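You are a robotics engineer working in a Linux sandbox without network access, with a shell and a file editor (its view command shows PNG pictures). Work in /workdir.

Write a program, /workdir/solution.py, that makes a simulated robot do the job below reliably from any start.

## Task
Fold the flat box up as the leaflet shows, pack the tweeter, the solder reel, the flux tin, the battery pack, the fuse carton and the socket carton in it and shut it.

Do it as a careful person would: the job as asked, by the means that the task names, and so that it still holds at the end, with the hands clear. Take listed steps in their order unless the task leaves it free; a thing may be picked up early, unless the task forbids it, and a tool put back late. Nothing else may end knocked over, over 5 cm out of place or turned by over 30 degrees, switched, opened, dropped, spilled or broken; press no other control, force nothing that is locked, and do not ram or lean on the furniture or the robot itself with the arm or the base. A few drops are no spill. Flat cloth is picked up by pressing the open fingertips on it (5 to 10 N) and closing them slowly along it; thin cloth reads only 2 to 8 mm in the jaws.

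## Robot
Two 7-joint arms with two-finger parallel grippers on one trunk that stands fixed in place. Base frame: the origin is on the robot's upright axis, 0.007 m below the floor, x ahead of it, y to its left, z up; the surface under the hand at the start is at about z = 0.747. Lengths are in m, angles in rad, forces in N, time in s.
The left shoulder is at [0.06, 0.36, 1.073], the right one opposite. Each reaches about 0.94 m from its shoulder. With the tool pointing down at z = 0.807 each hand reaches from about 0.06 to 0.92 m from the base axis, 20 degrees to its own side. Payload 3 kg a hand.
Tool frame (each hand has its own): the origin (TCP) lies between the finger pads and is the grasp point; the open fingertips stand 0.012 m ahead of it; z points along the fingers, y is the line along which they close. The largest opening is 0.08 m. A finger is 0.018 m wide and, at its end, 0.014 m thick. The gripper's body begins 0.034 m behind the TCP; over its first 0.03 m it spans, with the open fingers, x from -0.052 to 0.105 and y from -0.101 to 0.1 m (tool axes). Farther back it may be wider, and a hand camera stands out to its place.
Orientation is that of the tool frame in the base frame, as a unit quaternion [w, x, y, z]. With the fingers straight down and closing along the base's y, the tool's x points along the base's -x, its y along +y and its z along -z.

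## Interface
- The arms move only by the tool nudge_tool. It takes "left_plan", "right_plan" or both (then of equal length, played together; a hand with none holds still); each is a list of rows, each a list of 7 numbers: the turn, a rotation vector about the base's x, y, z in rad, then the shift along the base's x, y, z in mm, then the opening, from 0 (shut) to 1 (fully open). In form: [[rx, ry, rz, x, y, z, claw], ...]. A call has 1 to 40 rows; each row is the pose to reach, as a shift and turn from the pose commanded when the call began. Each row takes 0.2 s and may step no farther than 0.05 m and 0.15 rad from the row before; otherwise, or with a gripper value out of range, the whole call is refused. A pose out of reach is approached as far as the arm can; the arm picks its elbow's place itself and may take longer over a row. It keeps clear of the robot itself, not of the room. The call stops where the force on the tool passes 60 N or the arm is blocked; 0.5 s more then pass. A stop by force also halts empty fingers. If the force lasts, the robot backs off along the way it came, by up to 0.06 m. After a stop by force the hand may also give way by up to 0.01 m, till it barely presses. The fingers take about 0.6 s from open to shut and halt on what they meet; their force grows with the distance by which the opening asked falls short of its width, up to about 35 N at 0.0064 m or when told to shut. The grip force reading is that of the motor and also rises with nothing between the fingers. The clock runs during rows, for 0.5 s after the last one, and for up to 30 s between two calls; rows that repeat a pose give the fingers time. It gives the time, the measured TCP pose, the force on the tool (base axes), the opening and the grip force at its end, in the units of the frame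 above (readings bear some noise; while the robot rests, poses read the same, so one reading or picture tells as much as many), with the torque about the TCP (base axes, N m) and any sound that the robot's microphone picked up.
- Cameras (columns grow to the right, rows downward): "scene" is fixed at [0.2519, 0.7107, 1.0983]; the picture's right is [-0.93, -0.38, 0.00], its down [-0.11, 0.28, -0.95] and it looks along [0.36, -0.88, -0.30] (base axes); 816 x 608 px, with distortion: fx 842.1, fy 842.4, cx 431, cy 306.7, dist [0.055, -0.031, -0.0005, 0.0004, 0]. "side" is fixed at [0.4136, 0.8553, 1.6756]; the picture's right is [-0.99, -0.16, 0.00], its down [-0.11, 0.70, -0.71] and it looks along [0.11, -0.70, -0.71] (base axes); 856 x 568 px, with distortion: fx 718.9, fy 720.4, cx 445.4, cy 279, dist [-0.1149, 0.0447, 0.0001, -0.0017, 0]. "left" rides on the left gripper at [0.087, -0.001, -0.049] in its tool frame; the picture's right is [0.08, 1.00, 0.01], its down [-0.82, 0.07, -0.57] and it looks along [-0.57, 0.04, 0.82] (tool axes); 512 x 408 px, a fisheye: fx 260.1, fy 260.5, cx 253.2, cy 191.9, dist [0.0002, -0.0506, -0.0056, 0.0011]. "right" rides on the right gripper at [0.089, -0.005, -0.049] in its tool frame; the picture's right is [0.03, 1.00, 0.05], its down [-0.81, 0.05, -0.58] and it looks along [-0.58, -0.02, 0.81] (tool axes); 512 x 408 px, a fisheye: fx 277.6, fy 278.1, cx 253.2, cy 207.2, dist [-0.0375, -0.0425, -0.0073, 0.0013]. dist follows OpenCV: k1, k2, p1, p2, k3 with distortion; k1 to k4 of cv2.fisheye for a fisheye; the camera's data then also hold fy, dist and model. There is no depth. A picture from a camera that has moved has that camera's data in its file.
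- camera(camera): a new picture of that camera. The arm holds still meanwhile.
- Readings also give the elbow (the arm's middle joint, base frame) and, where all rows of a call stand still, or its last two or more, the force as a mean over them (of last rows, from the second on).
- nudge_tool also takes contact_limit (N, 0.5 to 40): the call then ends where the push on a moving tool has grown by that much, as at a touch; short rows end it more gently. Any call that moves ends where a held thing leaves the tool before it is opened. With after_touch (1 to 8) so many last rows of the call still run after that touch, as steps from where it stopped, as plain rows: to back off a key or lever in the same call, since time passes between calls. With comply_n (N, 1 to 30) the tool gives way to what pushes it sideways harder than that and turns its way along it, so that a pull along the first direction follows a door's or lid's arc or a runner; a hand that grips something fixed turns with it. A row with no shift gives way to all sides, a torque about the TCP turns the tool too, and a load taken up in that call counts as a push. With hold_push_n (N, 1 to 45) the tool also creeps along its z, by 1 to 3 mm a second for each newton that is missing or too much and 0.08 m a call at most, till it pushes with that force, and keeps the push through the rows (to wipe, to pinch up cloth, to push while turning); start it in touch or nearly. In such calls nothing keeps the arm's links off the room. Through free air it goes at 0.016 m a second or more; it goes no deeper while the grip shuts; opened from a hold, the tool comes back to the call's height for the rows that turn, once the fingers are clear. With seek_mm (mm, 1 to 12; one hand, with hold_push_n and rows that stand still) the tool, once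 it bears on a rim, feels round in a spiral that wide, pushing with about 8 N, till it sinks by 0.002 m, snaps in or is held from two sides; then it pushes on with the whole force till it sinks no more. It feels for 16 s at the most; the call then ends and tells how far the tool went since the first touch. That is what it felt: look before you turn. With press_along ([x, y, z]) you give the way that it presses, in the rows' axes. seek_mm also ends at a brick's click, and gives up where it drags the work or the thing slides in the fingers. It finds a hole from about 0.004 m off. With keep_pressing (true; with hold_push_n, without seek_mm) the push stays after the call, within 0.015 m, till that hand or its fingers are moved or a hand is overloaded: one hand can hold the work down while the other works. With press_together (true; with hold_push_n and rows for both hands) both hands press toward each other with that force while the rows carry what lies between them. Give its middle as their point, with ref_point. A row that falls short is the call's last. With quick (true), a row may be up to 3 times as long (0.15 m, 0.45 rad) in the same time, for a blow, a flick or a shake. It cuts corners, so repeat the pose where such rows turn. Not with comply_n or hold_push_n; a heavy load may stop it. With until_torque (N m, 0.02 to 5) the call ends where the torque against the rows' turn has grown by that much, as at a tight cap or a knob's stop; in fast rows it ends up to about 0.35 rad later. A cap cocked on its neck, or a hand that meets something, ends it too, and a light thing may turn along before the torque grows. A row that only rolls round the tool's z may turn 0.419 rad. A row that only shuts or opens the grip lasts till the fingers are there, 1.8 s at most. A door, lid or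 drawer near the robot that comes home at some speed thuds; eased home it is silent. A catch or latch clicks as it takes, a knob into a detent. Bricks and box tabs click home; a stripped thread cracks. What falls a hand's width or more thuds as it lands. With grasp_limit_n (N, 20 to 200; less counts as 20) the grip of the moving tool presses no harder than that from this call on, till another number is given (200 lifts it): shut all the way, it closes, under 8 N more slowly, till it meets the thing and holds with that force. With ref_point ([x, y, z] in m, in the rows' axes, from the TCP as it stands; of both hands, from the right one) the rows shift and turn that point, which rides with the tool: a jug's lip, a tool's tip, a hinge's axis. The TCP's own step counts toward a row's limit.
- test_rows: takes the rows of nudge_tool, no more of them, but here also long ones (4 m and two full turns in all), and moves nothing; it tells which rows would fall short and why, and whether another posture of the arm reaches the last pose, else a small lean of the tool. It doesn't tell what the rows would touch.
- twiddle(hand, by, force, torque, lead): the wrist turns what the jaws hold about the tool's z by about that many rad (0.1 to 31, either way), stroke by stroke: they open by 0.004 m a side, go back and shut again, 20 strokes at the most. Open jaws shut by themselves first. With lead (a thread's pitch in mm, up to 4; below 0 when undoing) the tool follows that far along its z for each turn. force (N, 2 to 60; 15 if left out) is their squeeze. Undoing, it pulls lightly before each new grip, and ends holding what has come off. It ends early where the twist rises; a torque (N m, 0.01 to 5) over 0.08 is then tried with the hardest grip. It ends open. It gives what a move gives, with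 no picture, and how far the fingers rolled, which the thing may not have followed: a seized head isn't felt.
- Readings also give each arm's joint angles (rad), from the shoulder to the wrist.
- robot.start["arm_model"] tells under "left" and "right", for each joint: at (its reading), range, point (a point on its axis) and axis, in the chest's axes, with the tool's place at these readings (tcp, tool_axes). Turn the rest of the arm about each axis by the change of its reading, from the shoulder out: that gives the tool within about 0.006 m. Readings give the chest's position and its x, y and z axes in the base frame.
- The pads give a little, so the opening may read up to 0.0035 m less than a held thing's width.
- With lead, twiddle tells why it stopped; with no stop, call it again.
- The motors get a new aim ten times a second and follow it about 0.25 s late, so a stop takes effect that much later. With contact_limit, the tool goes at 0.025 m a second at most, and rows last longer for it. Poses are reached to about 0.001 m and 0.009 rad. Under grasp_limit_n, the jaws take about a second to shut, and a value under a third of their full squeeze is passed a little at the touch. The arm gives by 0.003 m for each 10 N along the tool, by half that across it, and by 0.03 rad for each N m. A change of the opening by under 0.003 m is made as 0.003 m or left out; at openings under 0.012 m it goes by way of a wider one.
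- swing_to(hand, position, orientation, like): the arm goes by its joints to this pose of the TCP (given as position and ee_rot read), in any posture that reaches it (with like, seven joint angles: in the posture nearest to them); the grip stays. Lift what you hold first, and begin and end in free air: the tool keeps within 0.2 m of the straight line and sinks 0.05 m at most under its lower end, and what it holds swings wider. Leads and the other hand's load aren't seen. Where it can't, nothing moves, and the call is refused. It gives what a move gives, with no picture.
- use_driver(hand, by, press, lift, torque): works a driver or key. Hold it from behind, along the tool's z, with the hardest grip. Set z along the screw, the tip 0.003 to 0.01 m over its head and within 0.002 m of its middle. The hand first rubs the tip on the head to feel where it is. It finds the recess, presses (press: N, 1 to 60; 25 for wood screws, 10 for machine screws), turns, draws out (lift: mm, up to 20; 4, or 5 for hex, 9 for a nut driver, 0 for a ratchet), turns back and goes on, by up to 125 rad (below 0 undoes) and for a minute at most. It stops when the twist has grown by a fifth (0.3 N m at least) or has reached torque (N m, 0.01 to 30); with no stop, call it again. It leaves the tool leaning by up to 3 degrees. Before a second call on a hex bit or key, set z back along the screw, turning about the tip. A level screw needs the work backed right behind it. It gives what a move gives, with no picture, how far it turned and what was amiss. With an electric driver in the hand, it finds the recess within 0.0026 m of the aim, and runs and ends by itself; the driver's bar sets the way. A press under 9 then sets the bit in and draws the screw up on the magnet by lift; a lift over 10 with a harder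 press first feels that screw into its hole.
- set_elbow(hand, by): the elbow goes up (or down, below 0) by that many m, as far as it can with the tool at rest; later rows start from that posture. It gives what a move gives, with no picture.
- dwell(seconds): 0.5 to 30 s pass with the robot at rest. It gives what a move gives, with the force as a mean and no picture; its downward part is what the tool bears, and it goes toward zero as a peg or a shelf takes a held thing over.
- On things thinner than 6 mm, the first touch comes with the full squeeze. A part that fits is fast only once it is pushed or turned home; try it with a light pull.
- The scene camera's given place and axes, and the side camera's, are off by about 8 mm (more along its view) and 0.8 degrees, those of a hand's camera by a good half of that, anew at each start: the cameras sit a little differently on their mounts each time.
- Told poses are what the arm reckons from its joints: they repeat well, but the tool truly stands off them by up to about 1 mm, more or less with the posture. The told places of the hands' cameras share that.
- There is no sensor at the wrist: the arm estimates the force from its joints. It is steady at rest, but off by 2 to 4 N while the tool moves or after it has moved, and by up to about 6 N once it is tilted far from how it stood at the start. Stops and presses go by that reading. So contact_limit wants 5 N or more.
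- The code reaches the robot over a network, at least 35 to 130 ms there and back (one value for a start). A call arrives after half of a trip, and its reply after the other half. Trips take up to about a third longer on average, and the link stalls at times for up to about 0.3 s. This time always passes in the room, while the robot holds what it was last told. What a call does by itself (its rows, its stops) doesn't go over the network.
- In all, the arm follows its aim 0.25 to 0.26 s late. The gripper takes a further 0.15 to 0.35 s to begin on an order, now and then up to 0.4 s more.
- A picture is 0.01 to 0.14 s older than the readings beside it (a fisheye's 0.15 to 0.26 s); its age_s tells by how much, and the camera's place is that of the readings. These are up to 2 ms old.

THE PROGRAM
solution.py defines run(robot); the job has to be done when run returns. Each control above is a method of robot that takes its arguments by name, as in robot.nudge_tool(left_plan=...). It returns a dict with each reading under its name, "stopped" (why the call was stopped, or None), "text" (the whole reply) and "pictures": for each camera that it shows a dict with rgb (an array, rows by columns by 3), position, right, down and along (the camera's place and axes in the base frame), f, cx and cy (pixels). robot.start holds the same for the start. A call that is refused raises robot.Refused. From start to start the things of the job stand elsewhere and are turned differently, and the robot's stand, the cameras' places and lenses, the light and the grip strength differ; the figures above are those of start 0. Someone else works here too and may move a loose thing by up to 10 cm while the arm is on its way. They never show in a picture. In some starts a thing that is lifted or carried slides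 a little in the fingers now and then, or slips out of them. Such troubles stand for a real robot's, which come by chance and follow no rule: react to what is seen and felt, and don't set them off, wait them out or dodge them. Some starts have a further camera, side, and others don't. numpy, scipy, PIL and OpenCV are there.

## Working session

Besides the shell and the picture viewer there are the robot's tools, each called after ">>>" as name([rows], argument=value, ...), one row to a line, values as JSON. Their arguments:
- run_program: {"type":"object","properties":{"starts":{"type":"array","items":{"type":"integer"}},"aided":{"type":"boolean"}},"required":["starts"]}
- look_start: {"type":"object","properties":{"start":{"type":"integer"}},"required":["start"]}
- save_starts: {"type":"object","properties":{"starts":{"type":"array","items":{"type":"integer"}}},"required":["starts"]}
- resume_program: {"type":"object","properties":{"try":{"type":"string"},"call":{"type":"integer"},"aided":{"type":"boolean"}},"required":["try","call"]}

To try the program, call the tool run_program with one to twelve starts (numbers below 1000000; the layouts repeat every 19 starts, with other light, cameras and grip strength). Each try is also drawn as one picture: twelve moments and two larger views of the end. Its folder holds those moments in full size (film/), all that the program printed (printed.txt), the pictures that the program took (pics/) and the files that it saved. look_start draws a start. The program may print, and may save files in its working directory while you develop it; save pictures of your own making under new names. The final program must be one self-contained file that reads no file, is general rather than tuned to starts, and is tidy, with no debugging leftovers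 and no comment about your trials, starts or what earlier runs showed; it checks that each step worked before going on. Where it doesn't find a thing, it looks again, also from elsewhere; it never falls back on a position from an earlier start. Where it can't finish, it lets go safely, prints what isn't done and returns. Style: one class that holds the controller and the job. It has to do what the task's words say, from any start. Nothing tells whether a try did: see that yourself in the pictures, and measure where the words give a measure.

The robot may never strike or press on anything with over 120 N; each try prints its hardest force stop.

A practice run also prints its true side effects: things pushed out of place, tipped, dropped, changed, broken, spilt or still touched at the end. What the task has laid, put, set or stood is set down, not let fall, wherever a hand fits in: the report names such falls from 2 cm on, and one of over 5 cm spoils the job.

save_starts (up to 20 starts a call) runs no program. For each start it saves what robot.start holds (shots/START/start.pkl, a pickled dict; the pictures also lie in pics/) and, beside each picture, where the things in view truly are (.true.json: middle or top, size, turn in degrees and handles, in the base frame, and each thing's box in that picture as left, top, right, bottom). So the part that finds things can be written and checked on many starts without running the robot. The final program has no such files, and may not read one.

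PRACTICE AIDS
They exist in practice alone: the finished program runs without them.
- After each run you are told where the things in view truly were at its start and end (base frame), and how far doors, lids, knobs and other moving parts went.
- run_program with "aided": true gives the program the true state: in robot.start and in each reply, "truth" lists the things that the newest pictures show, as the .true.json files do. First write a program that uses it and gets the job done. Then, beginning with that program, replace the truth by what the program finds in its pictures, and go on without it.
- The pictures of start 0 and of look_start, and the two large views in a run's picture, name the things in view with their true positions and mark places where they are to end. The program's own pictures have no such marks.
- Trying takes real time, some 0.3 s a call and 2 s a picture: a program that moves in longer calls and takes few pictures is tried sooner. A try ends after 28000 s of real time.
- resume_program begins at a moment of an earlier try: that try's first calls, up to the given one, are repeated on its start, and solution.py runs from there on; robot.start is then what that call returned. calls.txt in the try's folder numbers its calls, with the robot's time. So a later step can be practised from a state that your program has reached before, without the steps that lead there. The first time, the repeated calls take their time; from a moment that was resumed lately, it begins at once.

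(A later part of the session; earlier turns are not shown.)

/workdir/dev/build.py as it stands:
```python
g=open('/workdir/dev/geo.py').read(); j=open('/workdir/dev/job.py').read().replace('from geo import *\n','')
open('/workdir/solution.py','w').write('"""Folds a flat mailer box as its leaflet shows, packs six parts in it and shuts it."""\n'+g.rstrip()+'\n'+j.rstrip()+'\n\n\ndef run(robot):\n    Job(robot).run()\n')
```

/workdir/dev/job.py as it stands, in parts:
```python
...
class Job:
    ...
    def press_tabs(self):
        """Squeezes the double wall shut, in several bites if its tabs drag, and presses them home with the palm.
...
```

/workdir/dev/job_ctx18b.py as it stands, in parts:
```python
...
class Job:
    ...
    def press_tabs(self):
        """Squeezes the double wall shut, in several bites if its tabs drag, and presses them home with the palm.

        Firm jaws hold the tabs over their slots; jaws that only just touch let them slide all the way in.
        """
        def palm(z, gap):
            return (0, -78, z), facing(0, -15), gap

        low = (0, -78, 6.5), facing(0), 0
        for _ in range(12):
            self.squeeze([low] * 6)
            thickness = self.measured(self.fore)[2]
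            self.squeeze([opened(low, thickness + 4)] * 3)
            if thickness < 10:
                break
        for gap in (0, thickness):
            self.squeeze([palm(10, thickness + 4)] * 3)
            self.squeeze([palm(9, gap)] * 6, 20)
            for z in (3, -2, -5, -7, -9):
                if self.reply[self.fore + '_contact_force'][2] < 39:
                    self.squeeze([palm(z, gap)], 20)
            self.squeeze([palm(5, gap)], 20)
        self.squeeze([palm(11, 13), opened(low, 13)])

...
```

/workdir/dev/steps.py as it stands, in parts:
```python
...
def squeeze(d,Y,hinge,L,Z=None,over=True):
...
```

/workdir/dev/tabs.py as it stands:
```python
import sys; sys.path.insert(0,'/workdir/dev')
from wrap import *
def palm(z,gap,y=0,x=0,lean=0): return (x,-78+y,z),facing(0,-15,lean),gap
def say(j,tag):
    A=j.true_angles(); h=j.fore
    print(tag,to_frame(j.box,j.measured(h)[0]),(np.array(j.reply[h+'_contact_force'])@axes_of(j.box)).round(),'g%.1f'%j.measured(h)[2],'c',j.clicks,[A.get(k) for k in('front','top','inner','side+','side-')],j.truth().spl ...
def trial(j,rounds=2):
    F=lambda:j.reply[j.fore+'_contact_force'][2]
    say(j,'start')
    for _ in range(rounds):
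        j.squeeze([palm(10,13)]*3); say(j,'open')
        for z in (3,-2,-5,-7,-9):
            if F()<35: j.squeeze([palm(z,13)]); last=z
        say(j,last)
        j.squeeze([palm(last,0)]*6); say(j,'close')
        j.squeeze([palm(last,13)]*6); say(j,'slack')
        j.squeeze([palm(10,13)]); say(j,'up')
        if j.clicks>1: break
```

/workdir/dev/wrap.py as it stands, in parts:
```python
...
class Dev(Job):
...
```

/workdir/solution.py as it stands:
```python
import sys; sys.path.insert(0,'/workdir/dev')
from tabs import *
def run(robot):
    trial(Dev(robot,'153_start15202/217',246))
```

>>> resume_program(try="153_start15202", call=246, aided=true)

```text
start 15202: the program ran to its end; ended at 447 s after 15 calls; force stops 0; side effects: spares front is still touched; spares inner is still touched; spares roll is still touched; picture: runs/154_start15202/film.png
truly, at the start (base frame, m): flat box middle [0.519, -0.024, 0.74], turned -169.0 degrees; tweeter middle [0.42, 0.284, 0.749], turned -144.0 degrees; flat box inside top [0.519, -0.025, 0.741], turned -169.0 degrees; solder reel middle [0.726, 0.275, 0.748], turned -28.0 degrees; flux tin middle [0.607, 0.236, 0.747], turned -136.0 degrees; battery pack middle [0.564, -0.469, 0.746], turned -157.0 degrees; fuse carton middle [0.742, -0.351, 0.747], turned 104.0 degrees; socket carton middle [0.7, -0.451, 0.748], turned 147.0 degrees; flat box lid flap middle [0.574, -0.316, 0.74], turned to 0.0 degrees (shut 90.0, open 0.0); flat box left front ear middle [0.616, 0.103, 0.74], turned to -0.0 degrees (shut 90.0, open 0.0); flat box inner wall middle [0.49, 0.129, 0.74], turned to 0.0 degrees (shut 90.0, open 0.0); flat box wall top middle [0.495, 0.104, 0.74], turned to -0.0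 degrees (shut 90.0, open 0.0); flat box lid middle [0.557, -0.224, 0.74], turned to 0.0 degrees (shut 90.0, open 0.0); flat box front wall middle [0.5, 0.079, 0.74], turned to -0.0 degrees (shut 90.0, open 0.0); flat box right lid wing middle [0.45, -0.247, 0.74], turned to 0.0 degrees (shut 90.0, open 0.0); flat box left lid wing middle [0.665, -0.206, 0.74], turned to 0.0 degrees (shut 90.0, open 0.0)
truly, at the end (base frame, m): flat box middle [0.509, 0.031, 0.74], turned -179.0 degrees; tweeter middle [0.42, 0.284, 0.749], turned -144.0 degrees; flat box inside top [0.509, 0.029, 0.742], turned -179.0 degrees; solder reel middle [0.726, 0.275, 0.748], turned -28.0 degrees; flux tin middle [0.608, 0.26, 0.747], turned -135.0 degrees; battery pack middle [0.564, -0.469, 0.746], turned -157.0 degrees; fuse carton middle [0.742, -0.351, 0.747], turned 104.0 degrees; socket carton middle [0.7, -0.451, 0.748], turned 147.0 degrees; flat box front wall middle [0.507, 0.113, 0.763], turned to 89.7 degrees (shut 90.0, open 0.0); flat box inner wall middle [0.507, 0.105, 0.766], turned to 110.3 degrees (shut 90.0, open 0.0); flat box wall top middle [0.507, 0.11, 0.787], turned to 63.9 degrees (shut 90.0, open 0.0); flat box left front ear middle [0.576, 0.111, 0.763], turned to 89.6 degrees (shut 90.0, open 0.0); flat box right front ear middle [0.438, 0.108, 0.764], turned to 89.6 degrees (shut 90.0, open 0.0); flat box lid middle [0.514, -0.172, 0.74], turned to -0.0 degrees (shut 90.0, open 0.0); flat box left side middle [0.606, 0.034, 0.762], turned to 88.0 degrees (shut 90.0, open 0.0); flat box right side middle [0.411, 0.029, 0.763], turned to 88.0 degrees (shut 90.0, open 0.0)
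truly, parts that move: flat box lid flap turns from 90 (shut) to 0 (open) degrees: 0 at the start, 0 to 0 on the way, 0 at the end; flat box left front ear turns from 90 (shut) to 0 (open) degrees: -0 at the start, -17.7 to 138 on the way, 89.6 at the end; flat box inner wall turns from 90 (shut) to 0 (open) degrees: 0 at the start, 0 to 123.5 on the way, 110.3 at the end; flat box wall top turns from 90 (shut) to 0 (open) degrees: -0 at the start, -0 to 68.7 on the way, 63.9 at the end; flat box lid turns from 90 (shut) to 0 (open) degrees: 0 at the start, -2 to 0.1 on the way, -0 at the end; flat box front wall turns from 90 (shut) to 0 (open) degrees: -0 at the start, -0 to 93.7 on the way, 89.7 at the end; flat box right lid wing turns from 90 (shut) to 0 (open) degrees: 0 at the start, 0 to 0 on the way, 0 at the end; flat box left lid wing turns from 90 (shut) to 0 (open) degrees: 0 at the start, 0 to 0 on the way, 0 at the end
start [  0.2 -77.5   6.5] [-0.  1.  1.] g14.0 c 0 [90.3, 52.5, 119.8, 87.8, 87.7] b[ 0. -2.  2.]
open [ -0.6 -77.8  10.7] [-0.  1.  2.] g12.6 c 0 [90.4, 53.3, 120.8, 87.7, 87.7] b[-4. -1.  3.]
-5 [ -1.3 -77.4   9.5] [13. -4. 37.] g13.0 c 0 [90.2, 58.3, 116.0, 87.8, 87.8] b[-4. -1.  2.]
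close [ -2.  -78.7   9.1] [16. -7. 37.] g9.0 c 0 [90.5, 61.1, 118.5, 87.9, 87.9] b[-5. -1.  2.]
slack [ -2.5 -78.3   9.6] [0. 2. 3.] g13.3 c 0 [90.1, 55.8, 117.7, 87.8, 87.8] b[-5. -2.  2.]
up [  0.1 -78.7  10.1] [-0.  0.  2.] g13.3 c 0 [90.0, 58.2, 115.6, 87.8, 87.8] b[-4. -2.  2.]
open [  0.1 -78.6  10.2] [ 0. -0.  2.] g13.3 c 0 [90.0, 58.0, 115.6, 87.8, 87.8] b[-4. -2.  2.]
-5 [ -0.8 -77.8   8.6] [13. -8. 38.] g14.4 c 0 [90.3, 65.7, 107.4, 88.1, 88.1] b[-4. -2.  2.]
close [ -1.2 -80.1   8.5] [13. -9. 38.] g9.0 c 0 [90.3, 68.7, 111.4, 88.2, 88.2] b[-4. -2.  2.]
slack [ -1.5 -79.6   9. ] [-1.  2.  2.] g13.3 c 0 [89.7, 63.0, 111.2, 88.1, 88.0] b[-4. -3.  2.]
up [ -0.3 -77.4   9.9] [-1.  0.  1.] g13.3 c 0 [89.7, 64.0, 110.2, 88.0, 88.0] b[-4. -1.  2.]
```

```bash
cd /workdir && cat >> dev/tabs.py <<'E'
def trial(j,gaps=(13,0,13),ys=(2,4,6)):
    F=lambda:j.reply[j.fore+'_contact_force'][2]
    say(j,'start')
    for gap in gaps:
        j.squeeze([palm(10,13)]*3); j.squeeze([palm(9,gap)]*6,20); say(j,f'gap{gap}')
        for z in (3,-2,-5,-7,-9):
            if F()<33: j.squeeze([palm(z,gap)],20); last=z
        say(j,last)
        for y in ys: j.squeeze([palm(last,gap,y)],20); say(j,f'y{y}')
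        j.squeeze([palm(5,gap)],20)
E
```

```text
(no output)
```

>>> resume_program(try="153_start15202", call=246, aided=true)

```text
start 15202: the program ran to its end; ended at 453 s after 26 calls; force stops 0; side effects: spares front is still touched; spares inner is still touched; spares roll is still touched; picture: runs/155_start15202/film.png
truly, at the start (base frame, m): flat box middle [0.519, -0.024, 0.74], turned -169.0 degrees; tweeter middle [0.42, 0.284, 0.749], turned -144.0 degrees; flat box inside top [0.519, -0.025, 0.741], turned -169.0 degrees; solder reel middle [0.726, 0.275, 0.748], turned -28.0 degrees; flux tin middle [0.607, 0.236, 0.747], turned -136.0 degrees; battery pack middle [0.564, -0.469, 0.746], turned -157.0 degrees; fuse carton middle [0.742, -0.351, 0.747], turned 104.0 degrees; socket carton middle [0.7, -0.451, 0.748], turned 147.0 degrees; flat box lid flap middle [0.574, -0.316, 0.74], turned to 0.0 degrees (shut 90.0, open 0.0); flat box left front ear middle [0.616, 0.103, 0.74], turned to -0.0 degrees (shut 90.0, open 0.0); flat box inner wall middle [0.49, 0.129, 0.74], turned to 0.0 degrees (shut 90.0, open 0.0); flat box wall top middle [0.495, 0.104, 0.74], turned to -0.0 degrees (shut 90.0, open 0.0); flat box lid middle [0.557, -0.224, 0.74], turned to 0.0 degrees (shut 90.0, open 0.0); flat box front wall middle [0.5, 0.079, 0.74], turned to -0.0 degrees (shut 90.0, open 0.0); flat box right lid wing middle [0.45, -0.247, 0.74], turned to 0.0 degrees (shut 90.0, open 0.0); flat box left lid wing middle [0.665, -0.206, 0.74], turned to 0.0 degrees (shut 90.0, open 0.0)
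truly, at the end (base frame, m): flat box middle [0.51, 0.031, 0.74], turned -179.0 degrees; tweeter middle [0.42, 0.284, 0.749], turned -144.0 degrees; flat box inside top [0.511, 0.029, 0.741], turned -179.0 degrees; solder reel middle [0.726, 0.275, 0.748], turned -28.0 degrees; flux tin middle [0.608, 0.26, 0.747], turned -135.0 degrees; battery pack middle [0.564, -0.469, 0.746], turned -157.0 degrees; fuse carton middle [0.742, -0.351, 0.747], turned 104.0 degrees; socket carton middle [0.7, -0.451, 0.748], turned 147.0 degrees; flat box front wall middle [0.509, 0.113, 0.762], turned to 90.2 degrees (shut 90.0, open 0.0); flat box inner wall middle [0.509, 0.104, 0.765], turned to 105.5 degrees (shut 90.0, open 0.0); flat box wall top middle [0.509, 0.109, 0.786], turned to 69.0 degrees (shut 90.0, open 0.0); flat box left front ear middle [0.578, 0.111, 0.763], turned to 89.7 degrees (shut 90.0, open 0.0); flat box right front ear middle [0.44, 0.108, 0.763], turned to 89.7 degrees (shut 90.0, open 0.0); flat box lid middle [0.514, -0.172, 0.74], turned to 0.0 degrees (shut 90.0, open 0.0); flat box left side middle [0.608, 0.033, 0.762], turned to 88.3 degrees (shut 90.0, open 0.0); flat box right side middle [0.413, 0.029, 0.762], turned to 88.3 degrees (shut 90.0, open 0.0)
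truly, parts that move: flat box lid flap turns from 90 (shut) to 0 (open) degrees: 0 at the start, 0 to 0 on the way, 0 at the end; flat box left front ear turns from 90 (shut) to 0 (open) degrees: -0 at the start, -0 to 90.1 on the way, 89.7 at the end; flat box inner wall turns from 90 (shut) to 0 (open) degrees: 0 at the start, 0 to 121.3 on the way, 105.5 at the end; flat box wall top turns from 90 (shut) to 0 (open) degrees: -0 at the start, -0 to 69.3 on the way, 69 at the end; flat box lid turns from 90 (shut) to 0 (open) degrees: 0 at the start, -0.5 to 0.1 on the way, 0 at the end; flat box front wall turns from 90 (shut) to 0 (open) degrees: -0 at the start, -0 to 90.6 on the way, 90.2 at the end; flat box right lid wing turns from 90 (shut) to 0 (open) degrees: 0 at the start, 0 to 0 on the way, 0 at the end; flat box left lid wing turns from 90 (shut) to 0 (open) degrees: 0 at the start, 0 to 0 on the way, 0 at the end
start [  0.2 -77.5   6.5] [-0.  1.  1.] g14.0 c 0 [90.3, 52.5, 119.8, 87.8, 87.7] b[ 0. -2.  2.]
gap13 [ -0.7 -78.2  10.2] [1. 1. 5.] g12.6 c 0 [90.5, 52.5, 121.3, 87.8, 87.7] b[-4. -1.  3.]
-2 [ -1.3 -78.    9.8] [10. -3. 34.] g13.0 c 0 [90.4, 54.2, 119.8, 87.8, 87.8] b[-4. -1.  2.]
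y2 [ -1.4 -77.7   9.7] [11. -9. 35.] g13.0 c 0 [90.5, 55.1, 118.5, 87.8, 87.8] b[-4. -1.  2.]
y4 [ -1.5 -77.6   9.6] [ 11. -12.  36.] g13.3 c 0 [90.6, 55.6, 117.7, 87.8, 87.8] b[-4. -1.  2.]
y6 [ -1.8 -77.2   9.6] [ 13. -18.  37.] g13.7 c 0 [90.6, 56.5, 116.6, 87.8, 87.8] b[-4. -1.  2.]
gap0 [ -0.8 -79.7  10.2] [1. 1. 6.] g9.0 c 0 [90.6, 58.0, 121.2, 87.8, 87.8] b[-5. -1.  2.]
-2 [ -1.  -79.4  10.1] [12. -5. 37.] g9.0 c 0 [90.6, 58.8, 120.5, 87.9, 87.9] b[-5. -1.  2.]
y2 [ -1.  -79.4  10. ] [ 13. -10.  37.] g9.0 c 0 [90.6, 59.2, 120.2, 87.9, 87.9] b[-5. -1.  2.]
y4 [ -1.  -79.3  10. ] [ 13. -13.  38.] g9.0 c 0 [90.6, 59.4, 120.0, 87.9, 87.9] b[-5. -1.  2.]
y6 [ -1.1 -79.3  10. ] [ 14. -18.  39.] g9.0 c 0 [90.6, 59.5, 119.8, 87.9, 87.9] b[-5. -1.  2.]
gap13 [ -1.1 -78.4  10. ] [-1.  1.  6.] g13.0 c 0 [90.5, 57.1, 117.7, 87.8, 87.8] b[-5. -1.  2.]
-5 [ -2.2 -77.7   8.4] [ 9. -1. 37.] g13.3 c 0 [90.5, 68.8, 105.8, 88.3, 88.3] b[-5. -1.  2.]
y2 [ -2.4 -77.6   8.3] [ 9. -7. 38.] g13.3 c 0 [90.6, 69.1, 105.5, 88.3, 88.3] b[-5. -1.  2.]
y4 [ -2.4 -77.5   8.3] [ 11. -10.  38.] g13.3 c 0 [90.6, 69.3, 105.3, 88.3, 88.3] b[-5. -1.  2.]
y6 [ -2.5 -77.3   8.3] [ 13. -15.  40.] g13.7 c 0 [90.6, 69.3, 105.3, 88.3, 88.3] b[-5. -1.  2.]
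```

```bash
cd /workdir && cp dev/job_ctx18b.py dev/job.py && python - <<'E'
p='dev/job.py'; s=open(p).read()
s=s.replace("for gap in (0, thickness):","for gap in (0, thickness, thickness + 4):")
s=s.replace("Firm jaws hold the tabs over their slots; jaws that only just touch let them slide all the way in.","Firm jaws hold the tabs over their slots, but may bear the push themselves; slack ones let the inner wall sink.")
open(p,'w').write(s)
E
diff dev/job.py dev/job_ctx18b.py | grep -c '^<'
cat >> dev/tabs.py <<'E'
def trial(j):
    say(j,'start')
    for k in range(7):
        j.press_tabs(); say(j,k)
        if j.clicks>1: break
E
```

```text
2
```

>>> resume_program(try="153_start15202", call=246, aided=true)

```text
start 15202: the program ran to its end; ended at 520 s after 77 calls; force stops 0; side effects: none; picture: runs/156_start15202/film.png
truly, at the start (base frame, m): flat box middle [0.519, -0.024, 0.74], turned -169.0 degrees; tweeter middle [0.42, 0.284, 0.749], turned -144.0 degrees; flat box inside top [0.519, -0.025, 0.741], turned -169.0 degrees; solder reel middle [0.726, 0.275, 0.748], turned -28.0 degrees; flux tin middle [0.607, 0.236, 0.747], turned -136.0 degrees; battery pack middle [0.564, -0.469, 0.746], turned -157.0 degrees; fuse carton middle [0.742, -0.351, 0.747], turned 104.0 degrees; socket carton middle [0.7, -0.451, 0.748], turned 147.0 degrees; flat box lid flap middle [0.574, -0.316, 0.74], turned to 0.0 degrees (shut 90.0, open 0.0); flat box left front ear middle [0.616, 0.103, 0.74], turned to -0.0 degrees (shut 90.0, open 0.0); flat box inner wall middle [0.49, 0.129, 0.74], turned to 0.0 degrees (shut 90.0, open 0.0); flat box wall top middle [0.495, 0.104, 0.74], turned to -0.0 degrees (shut 90.0, open 0.0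); flat box lid middle [0.557, -0.224, 0.74], turned to 0.0 degrees (shut 90.0, open 0.0); flat box front wall middle [0.5, 0.079, 0.74], turned to -0.0 degrees (shut 90.0, open 0.0); flat box right lid wing middle [0.45, -0.247, 0.74], turned to 0.0 degrees (shut 90.0, open 0.0); flat box left lid wing middle [0.665, -0.206, 0.74], turned to 0.0 degrees (shut 90.0, open 0.0)
truly, at the end (base frame, m): flat box middle [0.509, 0.03, 0.74], turned -179.0 degrees; tweeter middle [0.42, 0.284, 0.749], turned -144.0 degrees; flat box inside top [0.509, 0.028, 0.741], turned -179.0 degrees; solder reel middle [0.726, 0.275, 0.748], turned -28.0 degrees; flux tin middle [0.608, 0.26, 0.747], turned -135.0 degrees; battery pack middle [0.564, -0.469, 0.746], turned -157.0 degrees; fuse carton middle [0.742, -0.351, 0.747], turned 104.0 degrees; socket carton middle [0.7, -0.451, 0.748], turned 147.0 degrees; flat box front wall middle [0.509, 0.112, 0.762], turned to 89.4 degrees (shut 90.0, open 0.0); flat box inner wall middle [0.509, 0.105, 0.763], turned to 91.5 degrees (shut 90.0, open 0.0); flat box wall top middle [0.509, 0.109, 0.785], turned to 87.6 degrees (shut 90.0, open 0.0); flat box right front ear middle [0.44, 0.108, 0.763], turned to 89.6 degrees (shut 90.0, open 0.0); flat box left front ear middle [0.577, 0.109, 0.763], turned to 89.6 degrees (shut 90.0, open 0.0); flat box lid middle [0.511, -0.173, 0.74], turned to 0.0 degrees (shut 90.0, open 0.0); flat box right side middle [0.413, 0.029, 0.762], turned to 89.2 degrees (shut 90.0, open 0.0); flat box left side middle [0.606, 0.031, 0.762], turned to 89.2 degrees (shut 90.0, open 0.0)
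truly, parts that move: flat box lid flap turns from 90 (shut) to 0 (open) degrees: 0 at the start, 0 to 0 on the way, 0 at the end; flat box left front ear turns from 90 (shut) to 0 (open) degrees: -0 at the start, -0 to 90.1 on the way, 89.6 at the end; flat box inner wall turns from 90 (shut) to 0 (open) degrees: 0 at the start, 0 to 123 on the way, 91.5 at the end; flat box wall top turns from 90 (shut) to 0 (open) degrees: -0 at the start, -0 to 89 on the way, 87.6 at the end; flat box lid turns from 90 (shut) to 0 (open) degrees: 0 at the start, -0.6 to 0.1 on the way, 0 at the end; flat box front wall turns from 90 (shut) to 0 (open) degrees: -0 at the start, -0 to 90.7 on the way, 89.4 at the end; flat box right lid wing turns from 90 (shut) to 0 (open) degrees: 0 at the start, 0 to 0 on the way, 0 at the end; flat box left lid wing turns from 90 (shut) to 0 (open) degrees: 0 at the start, 0 to 0 on the way, 0 at the end
start [  0.2 -77.5   6.5] [-0.  1.  1.] g14.0 c 0 [90.3, 52.5, 119.8, 87.8, 87.7] b[ 0. -2.  2.]
0 [ -0.8 -79.2   6.9] [-1. -0.  4.] g11.9 c 0 [90.1, 61.8, 114.4, 88.1, 88.1] b[-3. -2.  2.]
1 [ -0.6 -78.3   7. ] [-0. -2.  5.] g13.3 c 0 [89.8, 62.3, 112.1, 88.1, 88.1] b[-1. -2.  2.]
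2 [ -0.5 -78.8   6.5] [-0. -0.  0.] g13.7 c 2 [89.4, 87.6, 91.5, 89.2, 89.2] b[-4.  0.  2.]
```

```bash
cd /workdir && sed -E 's/press_tabs:[0-9]*//; s/ r\[.*g80//; s/ [0-9]+s//; s/ y-?[0-9]//; s/ b\[[^]]*\]//' runs/156_start15202/log.txt | grep "to=" | cut -c1-70; grep click runs/156_start15202/rep.txt; echo; for d in runs/148_start* runs/153_start*; do echo ${d#runs/} $(grep "fold_front" $d/log.txt | head -12 | grep -o "to=[0-9]*" | cut -d= -f2 | tr '\n' ' ') '|' $(grep -m1 "press_tabs" $d/log.txt | grep -o " g[0-9]*\|to=[0-9]*") '|' $(grep "fold_front" $d/log.txt | sed -n 7p | grep -o "l\[[^]]*\] f\[[^]]*\]") $(grep "fold_front" $d/log.txt | sed -n 7p | grep -o "b\[[^]]*\]"); done; grep fold_front runs/148_start93/log.txt | head -12 | sed -E 's/fold_front:[0-9]*//; s/ r\[.*g[78][0-9]//; s/ [0-9]+s//; s/ y-?[0-9]//; s/ fe.=[0-9]*//g'
```

```text
247  l[ -0 -78 6] f[-1 2 1] g9 t1 in=123 to=56
248  l[ -0 -78 6] f[-1 2 1] g12 to=54
249  l[ -0 -78 12] f[3 1 7] g11 t2 in=120 to=56
250  l[ -0 -77 12] f[3 1 8] g9 t2 to=59
253  l[ -1 -77 9] f[15 -3 37] g9 to=60
256  l[ -0 -79 10] f[-0 -1 3] g13 to=53
257  l[ 0 -78 10] f[2 2 5] g9 in=121 to=58
262  l[ -0 -78 10] f[-1 1 -0] g11 to=57
265  l[ -1 -78 9] f[11 -4 28] g12 in=115 to=62
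266  l[ -1 -78 9] f[14 -6 36] g12 in=111 to=65
267  l[ -1 -78 8] f[12 -5 38] g12 in=109 to=68
268  l[ -1 -78 8] f[14 -6 44] g12 in=107 to=69
270  l[ -1 -79 7] f[-1 -0 4] g12 in=114 to=62
272  l[ 0 -78 7] f[-2 3 3] g13 in=114 to=60
284  l[ -1 -79 9] f[12 -8 29] g10 in=114 to=65
285  l[ -2 -79 9] f[14 -9 37] g10 in=111 to=68
286  l[ -2 -79 8] f[ 14 -10 41] g10 in=108 to=71
288  l[ -1 -78 10] f[-1 0 0] g13 in=110 to=64
290  l[ -1 -77 9] f[ 5 -2 15] g13 in=108 to=67
291  l[ -1 -77 8] f[10 -3 26] g14 in=105 to=70
296  l[ -0 -77 7] f[0 1 1] g13 in=108 to=67
297  l[ -1 -78 7] f[-0 -2 5] g13 in=112 to=62
299  l[ -0 -78 7] f[0 0 0] g13 in=114 to=61
304  l[ -0 -78 10] f[15 -5 38] g9 to=62
306  l[ -1 -78 9] f[ 6 -1 11] g9 to=64
307  l[ -1 -78 10] f[ 1 1 -0] g13 in=111 to=62
309  l[ -1 -78 9] f[ 5 -2 17] g10 to=64
310  l[ -2 -78 9] f[10 -4 29] g10 in=111 to=68
311  l[ -2 -78 8] f[12 -4 34] g10 in=108 to=71
312  l[ -2 -78 8] f[12 -5 39] g10 in=105 to=74
313  l[ -2 -78 7] f[14 -6 42] g10 in=102 to=76
314  l[ -2 -78 8] f[-0 -0 4] g10 to=79
315  l[ -0 -78 10] f[-0 4 0] g14 to=76
318  l[ -1 -77 7] f[ 9 -3 23] g14 in=100 to=80
319  l[ -2 -77 7] f[11 -5 31] g14 in=96 to=83
320  l[ -2 -77 6] f[11 -3 33] g14 in=92 to=89
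  ! 318 press_tabs ['heard: click, click']

148_start108 11 27 40 56 68 96 98 97 | g9 to=72 | l[-2 60 5] f[ 2 3 26] b[-2 1 1]
148_start51 12 26 40 57 66 97 99 | g22 to=90 | l[-2 60 5] f[ 2 4 24] b[-1 1 1]
148_start62 12 26 43 57 71 94 96 98 | g9 to=71 | l[ -1 -98 36] f[ 2 1 10] b[-2 -0 1]
148_start84 12 26 40 57 69 95 98 | g9 to=79 | l[ -0 -98 36] f[-2 1 10] b[-4 0 1]
148_start90 7 12 26 41 57 68 97 98 90 | g9 to=71 | l[ -1 -98 36] f[1 1 7] b[-2 1 1]
148_start91 11 26 39 58 69 97 99 | g17 to=77 | l[ -1 -98 36] f[-2 3 7] b[-1 2 1]
148_start92 7 11 25 41 57 70 97 | g9 to=72 | l[ -1 -98 36] f[1 2 7] b[-2 2 1]
148_start93 11 26 41 59 71 98 | g9 to=71 | l[ -1 -98 36] f[2 3 7] b[0 1 2]
148_start94 10 24 37 56 69 97 99 | g9 to=72 | l[ -1 -98 37] f[-1 2 10] b[-1 4 1]
148_start95 11 25 40 57 68 80 98 96 | g18 to=76 | l[ -1 -96 40] f[ 5 3 18] b[-1 2 1]
148_start96 7 11 26 40 54 65 94 98 | g9 to=71 | l[ -1 -98 37] f[ 3 1 10] b[-2 1 2]
148_start97 11 24 39 55 67 94 98 | g9 to=76 | l[ -1 -98 37] f[ 1 2 10] b[-2 2 2]
153_start15202 11 26 40 36 34 37 41 | g19 to=43 | l[ -1 -98 44] f[ 7 -2 32] b[-1 2 2]
153_start4035 7 11 25 39 57 68 97 99 | g9 to=71 | l[ -2 -99 36] f[-1 0 8] b[-2 2 1]
153_start86 6 11 27 41 44 38 47 41 | g9 to=56 | l[ -1 -99 42] f[ 7 -1 25] b[-1 2 1]
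153_start92 11 25 40 56 70 97 | g9 to=72 | l[ -1 -99 36] f[-2 0 9] b[-3 3 1]
365  l[ 0 -133 87] f[-1 -1 1] g80 b[0 2 2] fr=86
366  l[ 1 -117 84] f[-1 -2 -2] g80 b[0 2 2] in=9 to=11 fr=93
367  l[ 0 -106 77] f[ 1 -2 4] g80 b[0 2 2] in=13 to=26
368  l[ -0 -104 65] f[-0 2 6] g80 b[0 2 2] to=41
369  l[ -0 -99 51] f[-1 2 6] g80 b[0 1 2] to=59 fr=91
370  l[ -1 -97 44] f[ 1 2 11] g80 b[0 1 2] to=71
371  l[ -1 -98 36] f[2 3 7] g80 b[0 1 2] in=11 to=98
372  b[0 1 2] s-=91 s+=91
373  l[ -0 -67 33] f[ 0 -1 6] g34 b[-0 -2 2] in=16
374  l[ -1 -66 23] f[ 1 -0 7] g33 b[ 1 -0 2] in=35
375  l[ -0 -69 11] f[1 2 0] g28 b[1 1 2] in=54
376  l[ -1 -69 10] f[1 2 4] g28 b[ 1 -0 2]
```

```bash
cd /workdir && cp dev/sol_149.py solution.py && cp dev/job.py dev/job_ctx19b.py && python - <<'E'
import glob,re
for d in sorted(glob.glob('runs/145_start*')+glob.glob('runs/148_start*')+glob.glob('runs/153_start*')):
    A={};k=0;out=[]
    for l in open(d+'/log.txt'):
        A.update(re.findall(r'(\S+)=(-?\d+)',l))
        if 'fold_front' in l:
            k+=1
            if k in(1,4,5,7): out.append(f"s{A.get('s+')},{A.get('s-')} e{A.get('fe+')},{A.get('fe-')} t{A.get('to')} i{A.get('in')}")
            if k==7: break
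    print(d[5:].replace('_start',':'),' | '.join(out))
E
grep -n "^UPRIGHT" solution.py
```

```text
145:25 s78,81 e88,89 t8 i7 | s78,81 e101,100 t41 i13 | s78,81 e103,102 t58 i13 | s78,81 e96,94 t97 i11
145:46 s78,81 e88,88 t8 i7 | s78,81 e101,102 t39 i13 | s78,81 e104,102 t57 i13 | s78,81 e97,94 t96 i11
145:51 s80,80 e89,89 t8 i7 | s80,80 e100,100 t40 i13 | s80,80 e103,103 t58 i13 | s80,80 e94,92 t97 i11
145:56 s77,79 e88,89 t8 i7 | s77,79 e102,101 t40 i13 | s77,79 e105,104 t56 i13 | s77,79 e97,92 t96 i11
145:62 s78,79 e89,89 t8 i7 | s78,79 e102,102 t42 i13 | s78,79 e106,106 t57 i13 | s78,79 e99,94 t94 i11
145:84 s78,80 e89,89 t8 i7 | s78,80 e101,101 t40 i13 | s78,80 e106,105 t55 i13 | s78,80 e101,97 t92 i11
145:85 s79,81 e89,89 t8 i8 | s79,81 e100,98 t42 i13 | s79,81 e100,98 t54 i19 | s79,81 e92,92 t96 i17
145:86 s79,81 e88,88 t9 i8 | s79,81 e101,99 t41 i13 | s79,81 e103,99 t55 i16 | s79,81 e92,91 t97 i14
145:87 s81,80 e89,89 t6 i6 | s81,80 e100,100 t40 i13 | s81,80 e103,103 t58 i13 | s81,80 e94,94 t97 i13
145:88 s80,81 e88,88 t9 i8 | s80,81 e100,100 t39 i13 | s80,81 e103,103 t58 i13 | s80,81 e94,94 t97 i11
145:89 s78,82 e89,89 t8 i7 | s78,82 e102,102 t40 i13 | s78,82 e105,102 t57 i13 | s78,82 e95,91 t97 i11
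145:90 s81,81 e89,89 t6 i6 | s81,81 e100,100 t41 i13 | s81,81 e102,102 t57 i13 | s81,81 e92,92 t97 i11
148:108 s79,81 e88,89 t8 i8 | s79,81 e100,99 t40 i13 | s79,81 e104,103 t56 i13 | s79,81 e96,94 t96 i11
148:51 s80,80 e89,89 t8 i7 | s80,80 e100,100 t40 i13 | s80,80 e104,104 t57 i13 | s80,80 e95,95 t97 i11
148:62 s78,79 e89,89 t8 i7 | s78,79 e102,102 t43 i13 | s78,79 e106,106 t57 i13 | s78,79 e99,93 t94 i13
148:84 s77,80 e89,89 t8 i8 | s77,80 e102,102 t40 i13 | s77,80 e105,102 t57 i13 | s77,80 e99,95 t95 i11
148:90 s80,81 e89,89 t7 i6 | s80,81 e101,101 t41 i13 | s80,81 e104,104 t57 i13 | s80,81 e94,92 t97 i10
148:91 s81,80 e88,88 t8 i8 | s81,80 e102,101 t39 i13 | s81,80 e102,103 t58 i13 | s81,80 e93,93 t97 i12
148:92 s78,80 e89,89 t7 i6 | s78,80 e101,100 t41 i13 | s78,80 e104,103 t57 i13 | s78,80 e95,92 t97 i11
148:93 s80,80 e88,88 t8 i7 | s80,80 e100,100 t41 i13 | s80,80 e104,103 t59 i13 | s80,80 e95,94 t98 i11
148:94 s80,81 e88,88 t8 i7 | s80,81 e100,101 t37 i13 | s80,81 e102,101 t56 i13 | s80,81 e94,93 t97 i12
148:95 s81,80 e88,88 t9 i8 | s81,80 e101,101 t40 i13 | s81,80 e103,103 t57 i13 | s81,80 e105,105 t80 i13
148:96 s77,80 e88,88 t7 i8 | s77,80 e101,101 t40 i13 | s77,80 e106,105 t54 i13 | s77,80 e100,99 t94 i11
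148:97 s77,80 e88,89 t8 i7 | s77,80 e102,102 t39 i13 | s77,80 e106,106 t55 i13 | s77,80 e99,91 t94 i11
153:15202 s82,80 e88,88 t8 i8 | s82,80 e99,100 t40 i13 | s82,80 e99,100 t36 i36 | s82,80 e97,100 t34 i63
153:4035 s80,81 e89,89 t7 i6 | s80,81 e101,100 t39 i13 | s80,81 e103,103 t57 i13 | s80,81 e94,93 t97 i13
153:86 s79,82 e89,89 t6 i6 | s79,82 e100,98 t41 i13 | s79,82 e102,98 t44 i28 | s79,82 e102,96 t38 i64
153:92 s78,81 e88,88 t8 i8 | s78,81 e100,100 t40 i13 | s78,81 e103,102 t56 i13 | s78,81 e95,93 t97 i13
617:UPRIGHT = dict.fromkeys(('side+', 'side-'), (68, 100))
```

```bash
cd /workdir && sed -i 's/for gap in (0, thickness, thickness + 4):/for gap in (0, thickness, thickness + 1, thickness + 4):/' dev/job.py && grep -n "for gap in (0" dev/job.py; grep -m1 press_tabs runs/153_start86/log.txt | cut -c1-60; ls runs/153_start86/ | grep '^[0-9]*.pkl' | sort -n | tail -4 | tr '\n' ' '
cat > solution.py <<E
import sys; sys.path.insert(0,'/workdir/dev')
from tabs import *
def run(robot):
    trial(Dev(robot,'153_start15202/217',246))
E
```

```text
813:        for gap in (0, thickness, thickness + 1, thickness + 4):
251 432s press_tabs:816 l[ -0 -78 6] f[-0 1 1] g9 b[-1 1 3] 
219.pkl 224.pkl 319.pkl 325.pkl 
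```

>>> resume_program(try="153_start15202", call=246, aided=true)

```text
start 15202: the program ran to its end; ended at 504 s after 65 calls; force stops 0; side effects: none; picture: runs/157_start15202/film.png
truly, at the start (base frame, m): flat box middle [0.519, -0.024, 0.74], turned -169.0 degrees; tweeter middle [0.42, 0.284, 0.749], turned -144.0 degrees; flat box inside top [0.519, -0.025, 0.741], turned -169.0 degrees; solder reel middle [0.726, 0.275, 0.748], turned -28.0 degrees; flux tin middle [0.607, 0.236, 0.747], turned -136.0 degrees; battery pack middle [0.564, -0.469, 0.746], turned -157.0 degrees; fuse carton middle [0.742, -0.351, 0.747], turned 104.0 degrees; socket carton middle [0.7, -0.451, 0.748], turned 147.0 degrees; flat box lid flap middle [0.574, -0.316, 0.74], turned to 0.0 degrees (shut 90.0, open 0.0); flat box left front ear middle [0.616, 0.103, 0.74], turned to -0.0 degrees (shut 90.0, open 0.0); flat box inner wall middle [0.49, 0.129, 0.74], turned to 0.0 degrees (shut 90.0, open 0.0); flat box wall top middle [0.495, 0.104, 0.74], turned to -0.0 degrees (shut 90.0, open 0.0); flat box lid middle [0.557, -0.224, 0.74], turned to 0.0 degrees (shut 90.0, open 0.0); flat box front wall middle [0.5, 0.079, 0.74], turned to -0.0 degrees (shut 90.0, open 0.0); flat box right lid wing middle [0.45, -0.247, 0.74], turned to 0.0 degrees (shut 90.0, open 0.0); flat box left lid wing middle [0.665, -0.206, 0.74], turned to 0.0 degrees (shut 90.0, open 0.0)
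truly, at the end (base frame, m): flat box middle [0.508, 0.03, 0.74], turned -179.0 degrees; tweeter middle [0.42, 0.284, 0.749], turned -144.0 degrees; flat box inside top [0.508, 0.028, 0.741], turned -179.0 degrees; solder reel middle [0.726, 0.275, 0.748], turned -28.0 degrees; flux tin middle [0.608, 0.26, 0.747], turned -135.0 degrees; battery pack middle [0.564, -0.469, 0.746], turned -157.0 degrees; fuse carton middle [0.742, -0.351, 0.747], turned 104.0 degrees; socket carton middle [0.7, -0.451, 0.748], turned 147.0 degrees; flat box inner wall middle [0.507, 0.105, 0.763], turned to 91.5 degrees (shut 90.0, open 0.0); flat box front wall middle [0.507, 0.112, 0.762], turned to 89.4 degrees (shut 90.0, open 0.0); flat box wall top middle [0.507, 0.108, 0.785], turned to 87.6 degrees (shut 90.0, open 0.0); flat box right front ear middle [0.439, 0.107, 0.763], turned to 89.6 degrees (shut 90.0, open 0.0); flat box left front ear middle [0.575, 0.109, 0.763], turned to 89.6 degrees (shut 90.0, open 0.0); flat box lid middle [0.51, -0.173, 0.74], turned to 0.0 degrees (shut 90.0, open 0.0); flat box right side middle [0.411, 0.029, 0.762], turned to 89.2 degrees (shut 90.0, open 0.0); flat box left side middle [0.605, 0.031, 0.762], turned to 89.2 degrees (shut 90.0, open 0.0)
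truly, parts that move: flat box lid flap turns from 90 (shut) to 0 (open) degrees: 0 at the start, 0 to 0 on the way, 0 at the end; flat box left front ear turns from 90 (shut) to 0 (open) degrees: -0 at the start, -0 to 90.1 on the way, 89.6 at the end; flat box inner wall turns from 90 (shut) to 0 (open) degrees: 0 at the start, 0 to 123 on the way, 91.5 at the end; flat box wall top turns from 90 (shut) to 0 (open) degrees: -0 at the start, -0 to 89.2 on the way, 87.6 at the end; flat box lid turns from 90 (shut) to 0 (open) degrees: 0 at the start, -0.5 to 0.1 on the way, 0 at the end; flat box front wall turns from 90 (shut) to 0 (open) degrees: -0 at the start, -0 to 90.7 on the way, 89.4 at the end; flat box right lid wing turns from 90 (shut) to 0 (open) degrees: 0 at the start, 0 to 0 on the way, 0 at the end; flat box left lid wing turns from 90 (shut) to 0 (open) degrees: 0 at the start, 0 to 0 on the way, 0 at the end
start [  0.2 -77.5   6.5] [-0.  1.  1.] g14.0 c 0 [90.3, 52.5, 119.8, 87.8, 87.7] b[ 0. -2.  2.]
0 [ -0.  -78.2   7.2] [-0. -0.  3.] g13.0 c 0 [89.7, 65.5, 109.9, 88.2, 88.2] b[-1. -2.  2.]
1 [ -0.2 -77.8   6.5] [-0.  3.  1.] g12.6 c 2 [89.4, 87.6, 91.5, 89.2, 89.2] b[-3.  0.  2.]
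```

```bash
cd /workdir && cp dev/job.py dev/job_ctx19c.py && python dev/build.py && cp solution.py dev/sol_158.py && diff dev/sol_149.py solution.py; python -m py_compile solution.py && echo compiles
```

```text
1249c1249
<         Firm jaws hold the tabs over their slots; jaws that only just touch let them slide all the way in.
---
>         Firm jaws hold the tabs over their slots, but may bear the push themselves; slack ones let the inner wall sink.
1261c1261
<         for gap in (0, thickness):
---
>         for gap in (0, thickness, thickness + 1, thickness + 4):
compiles
```

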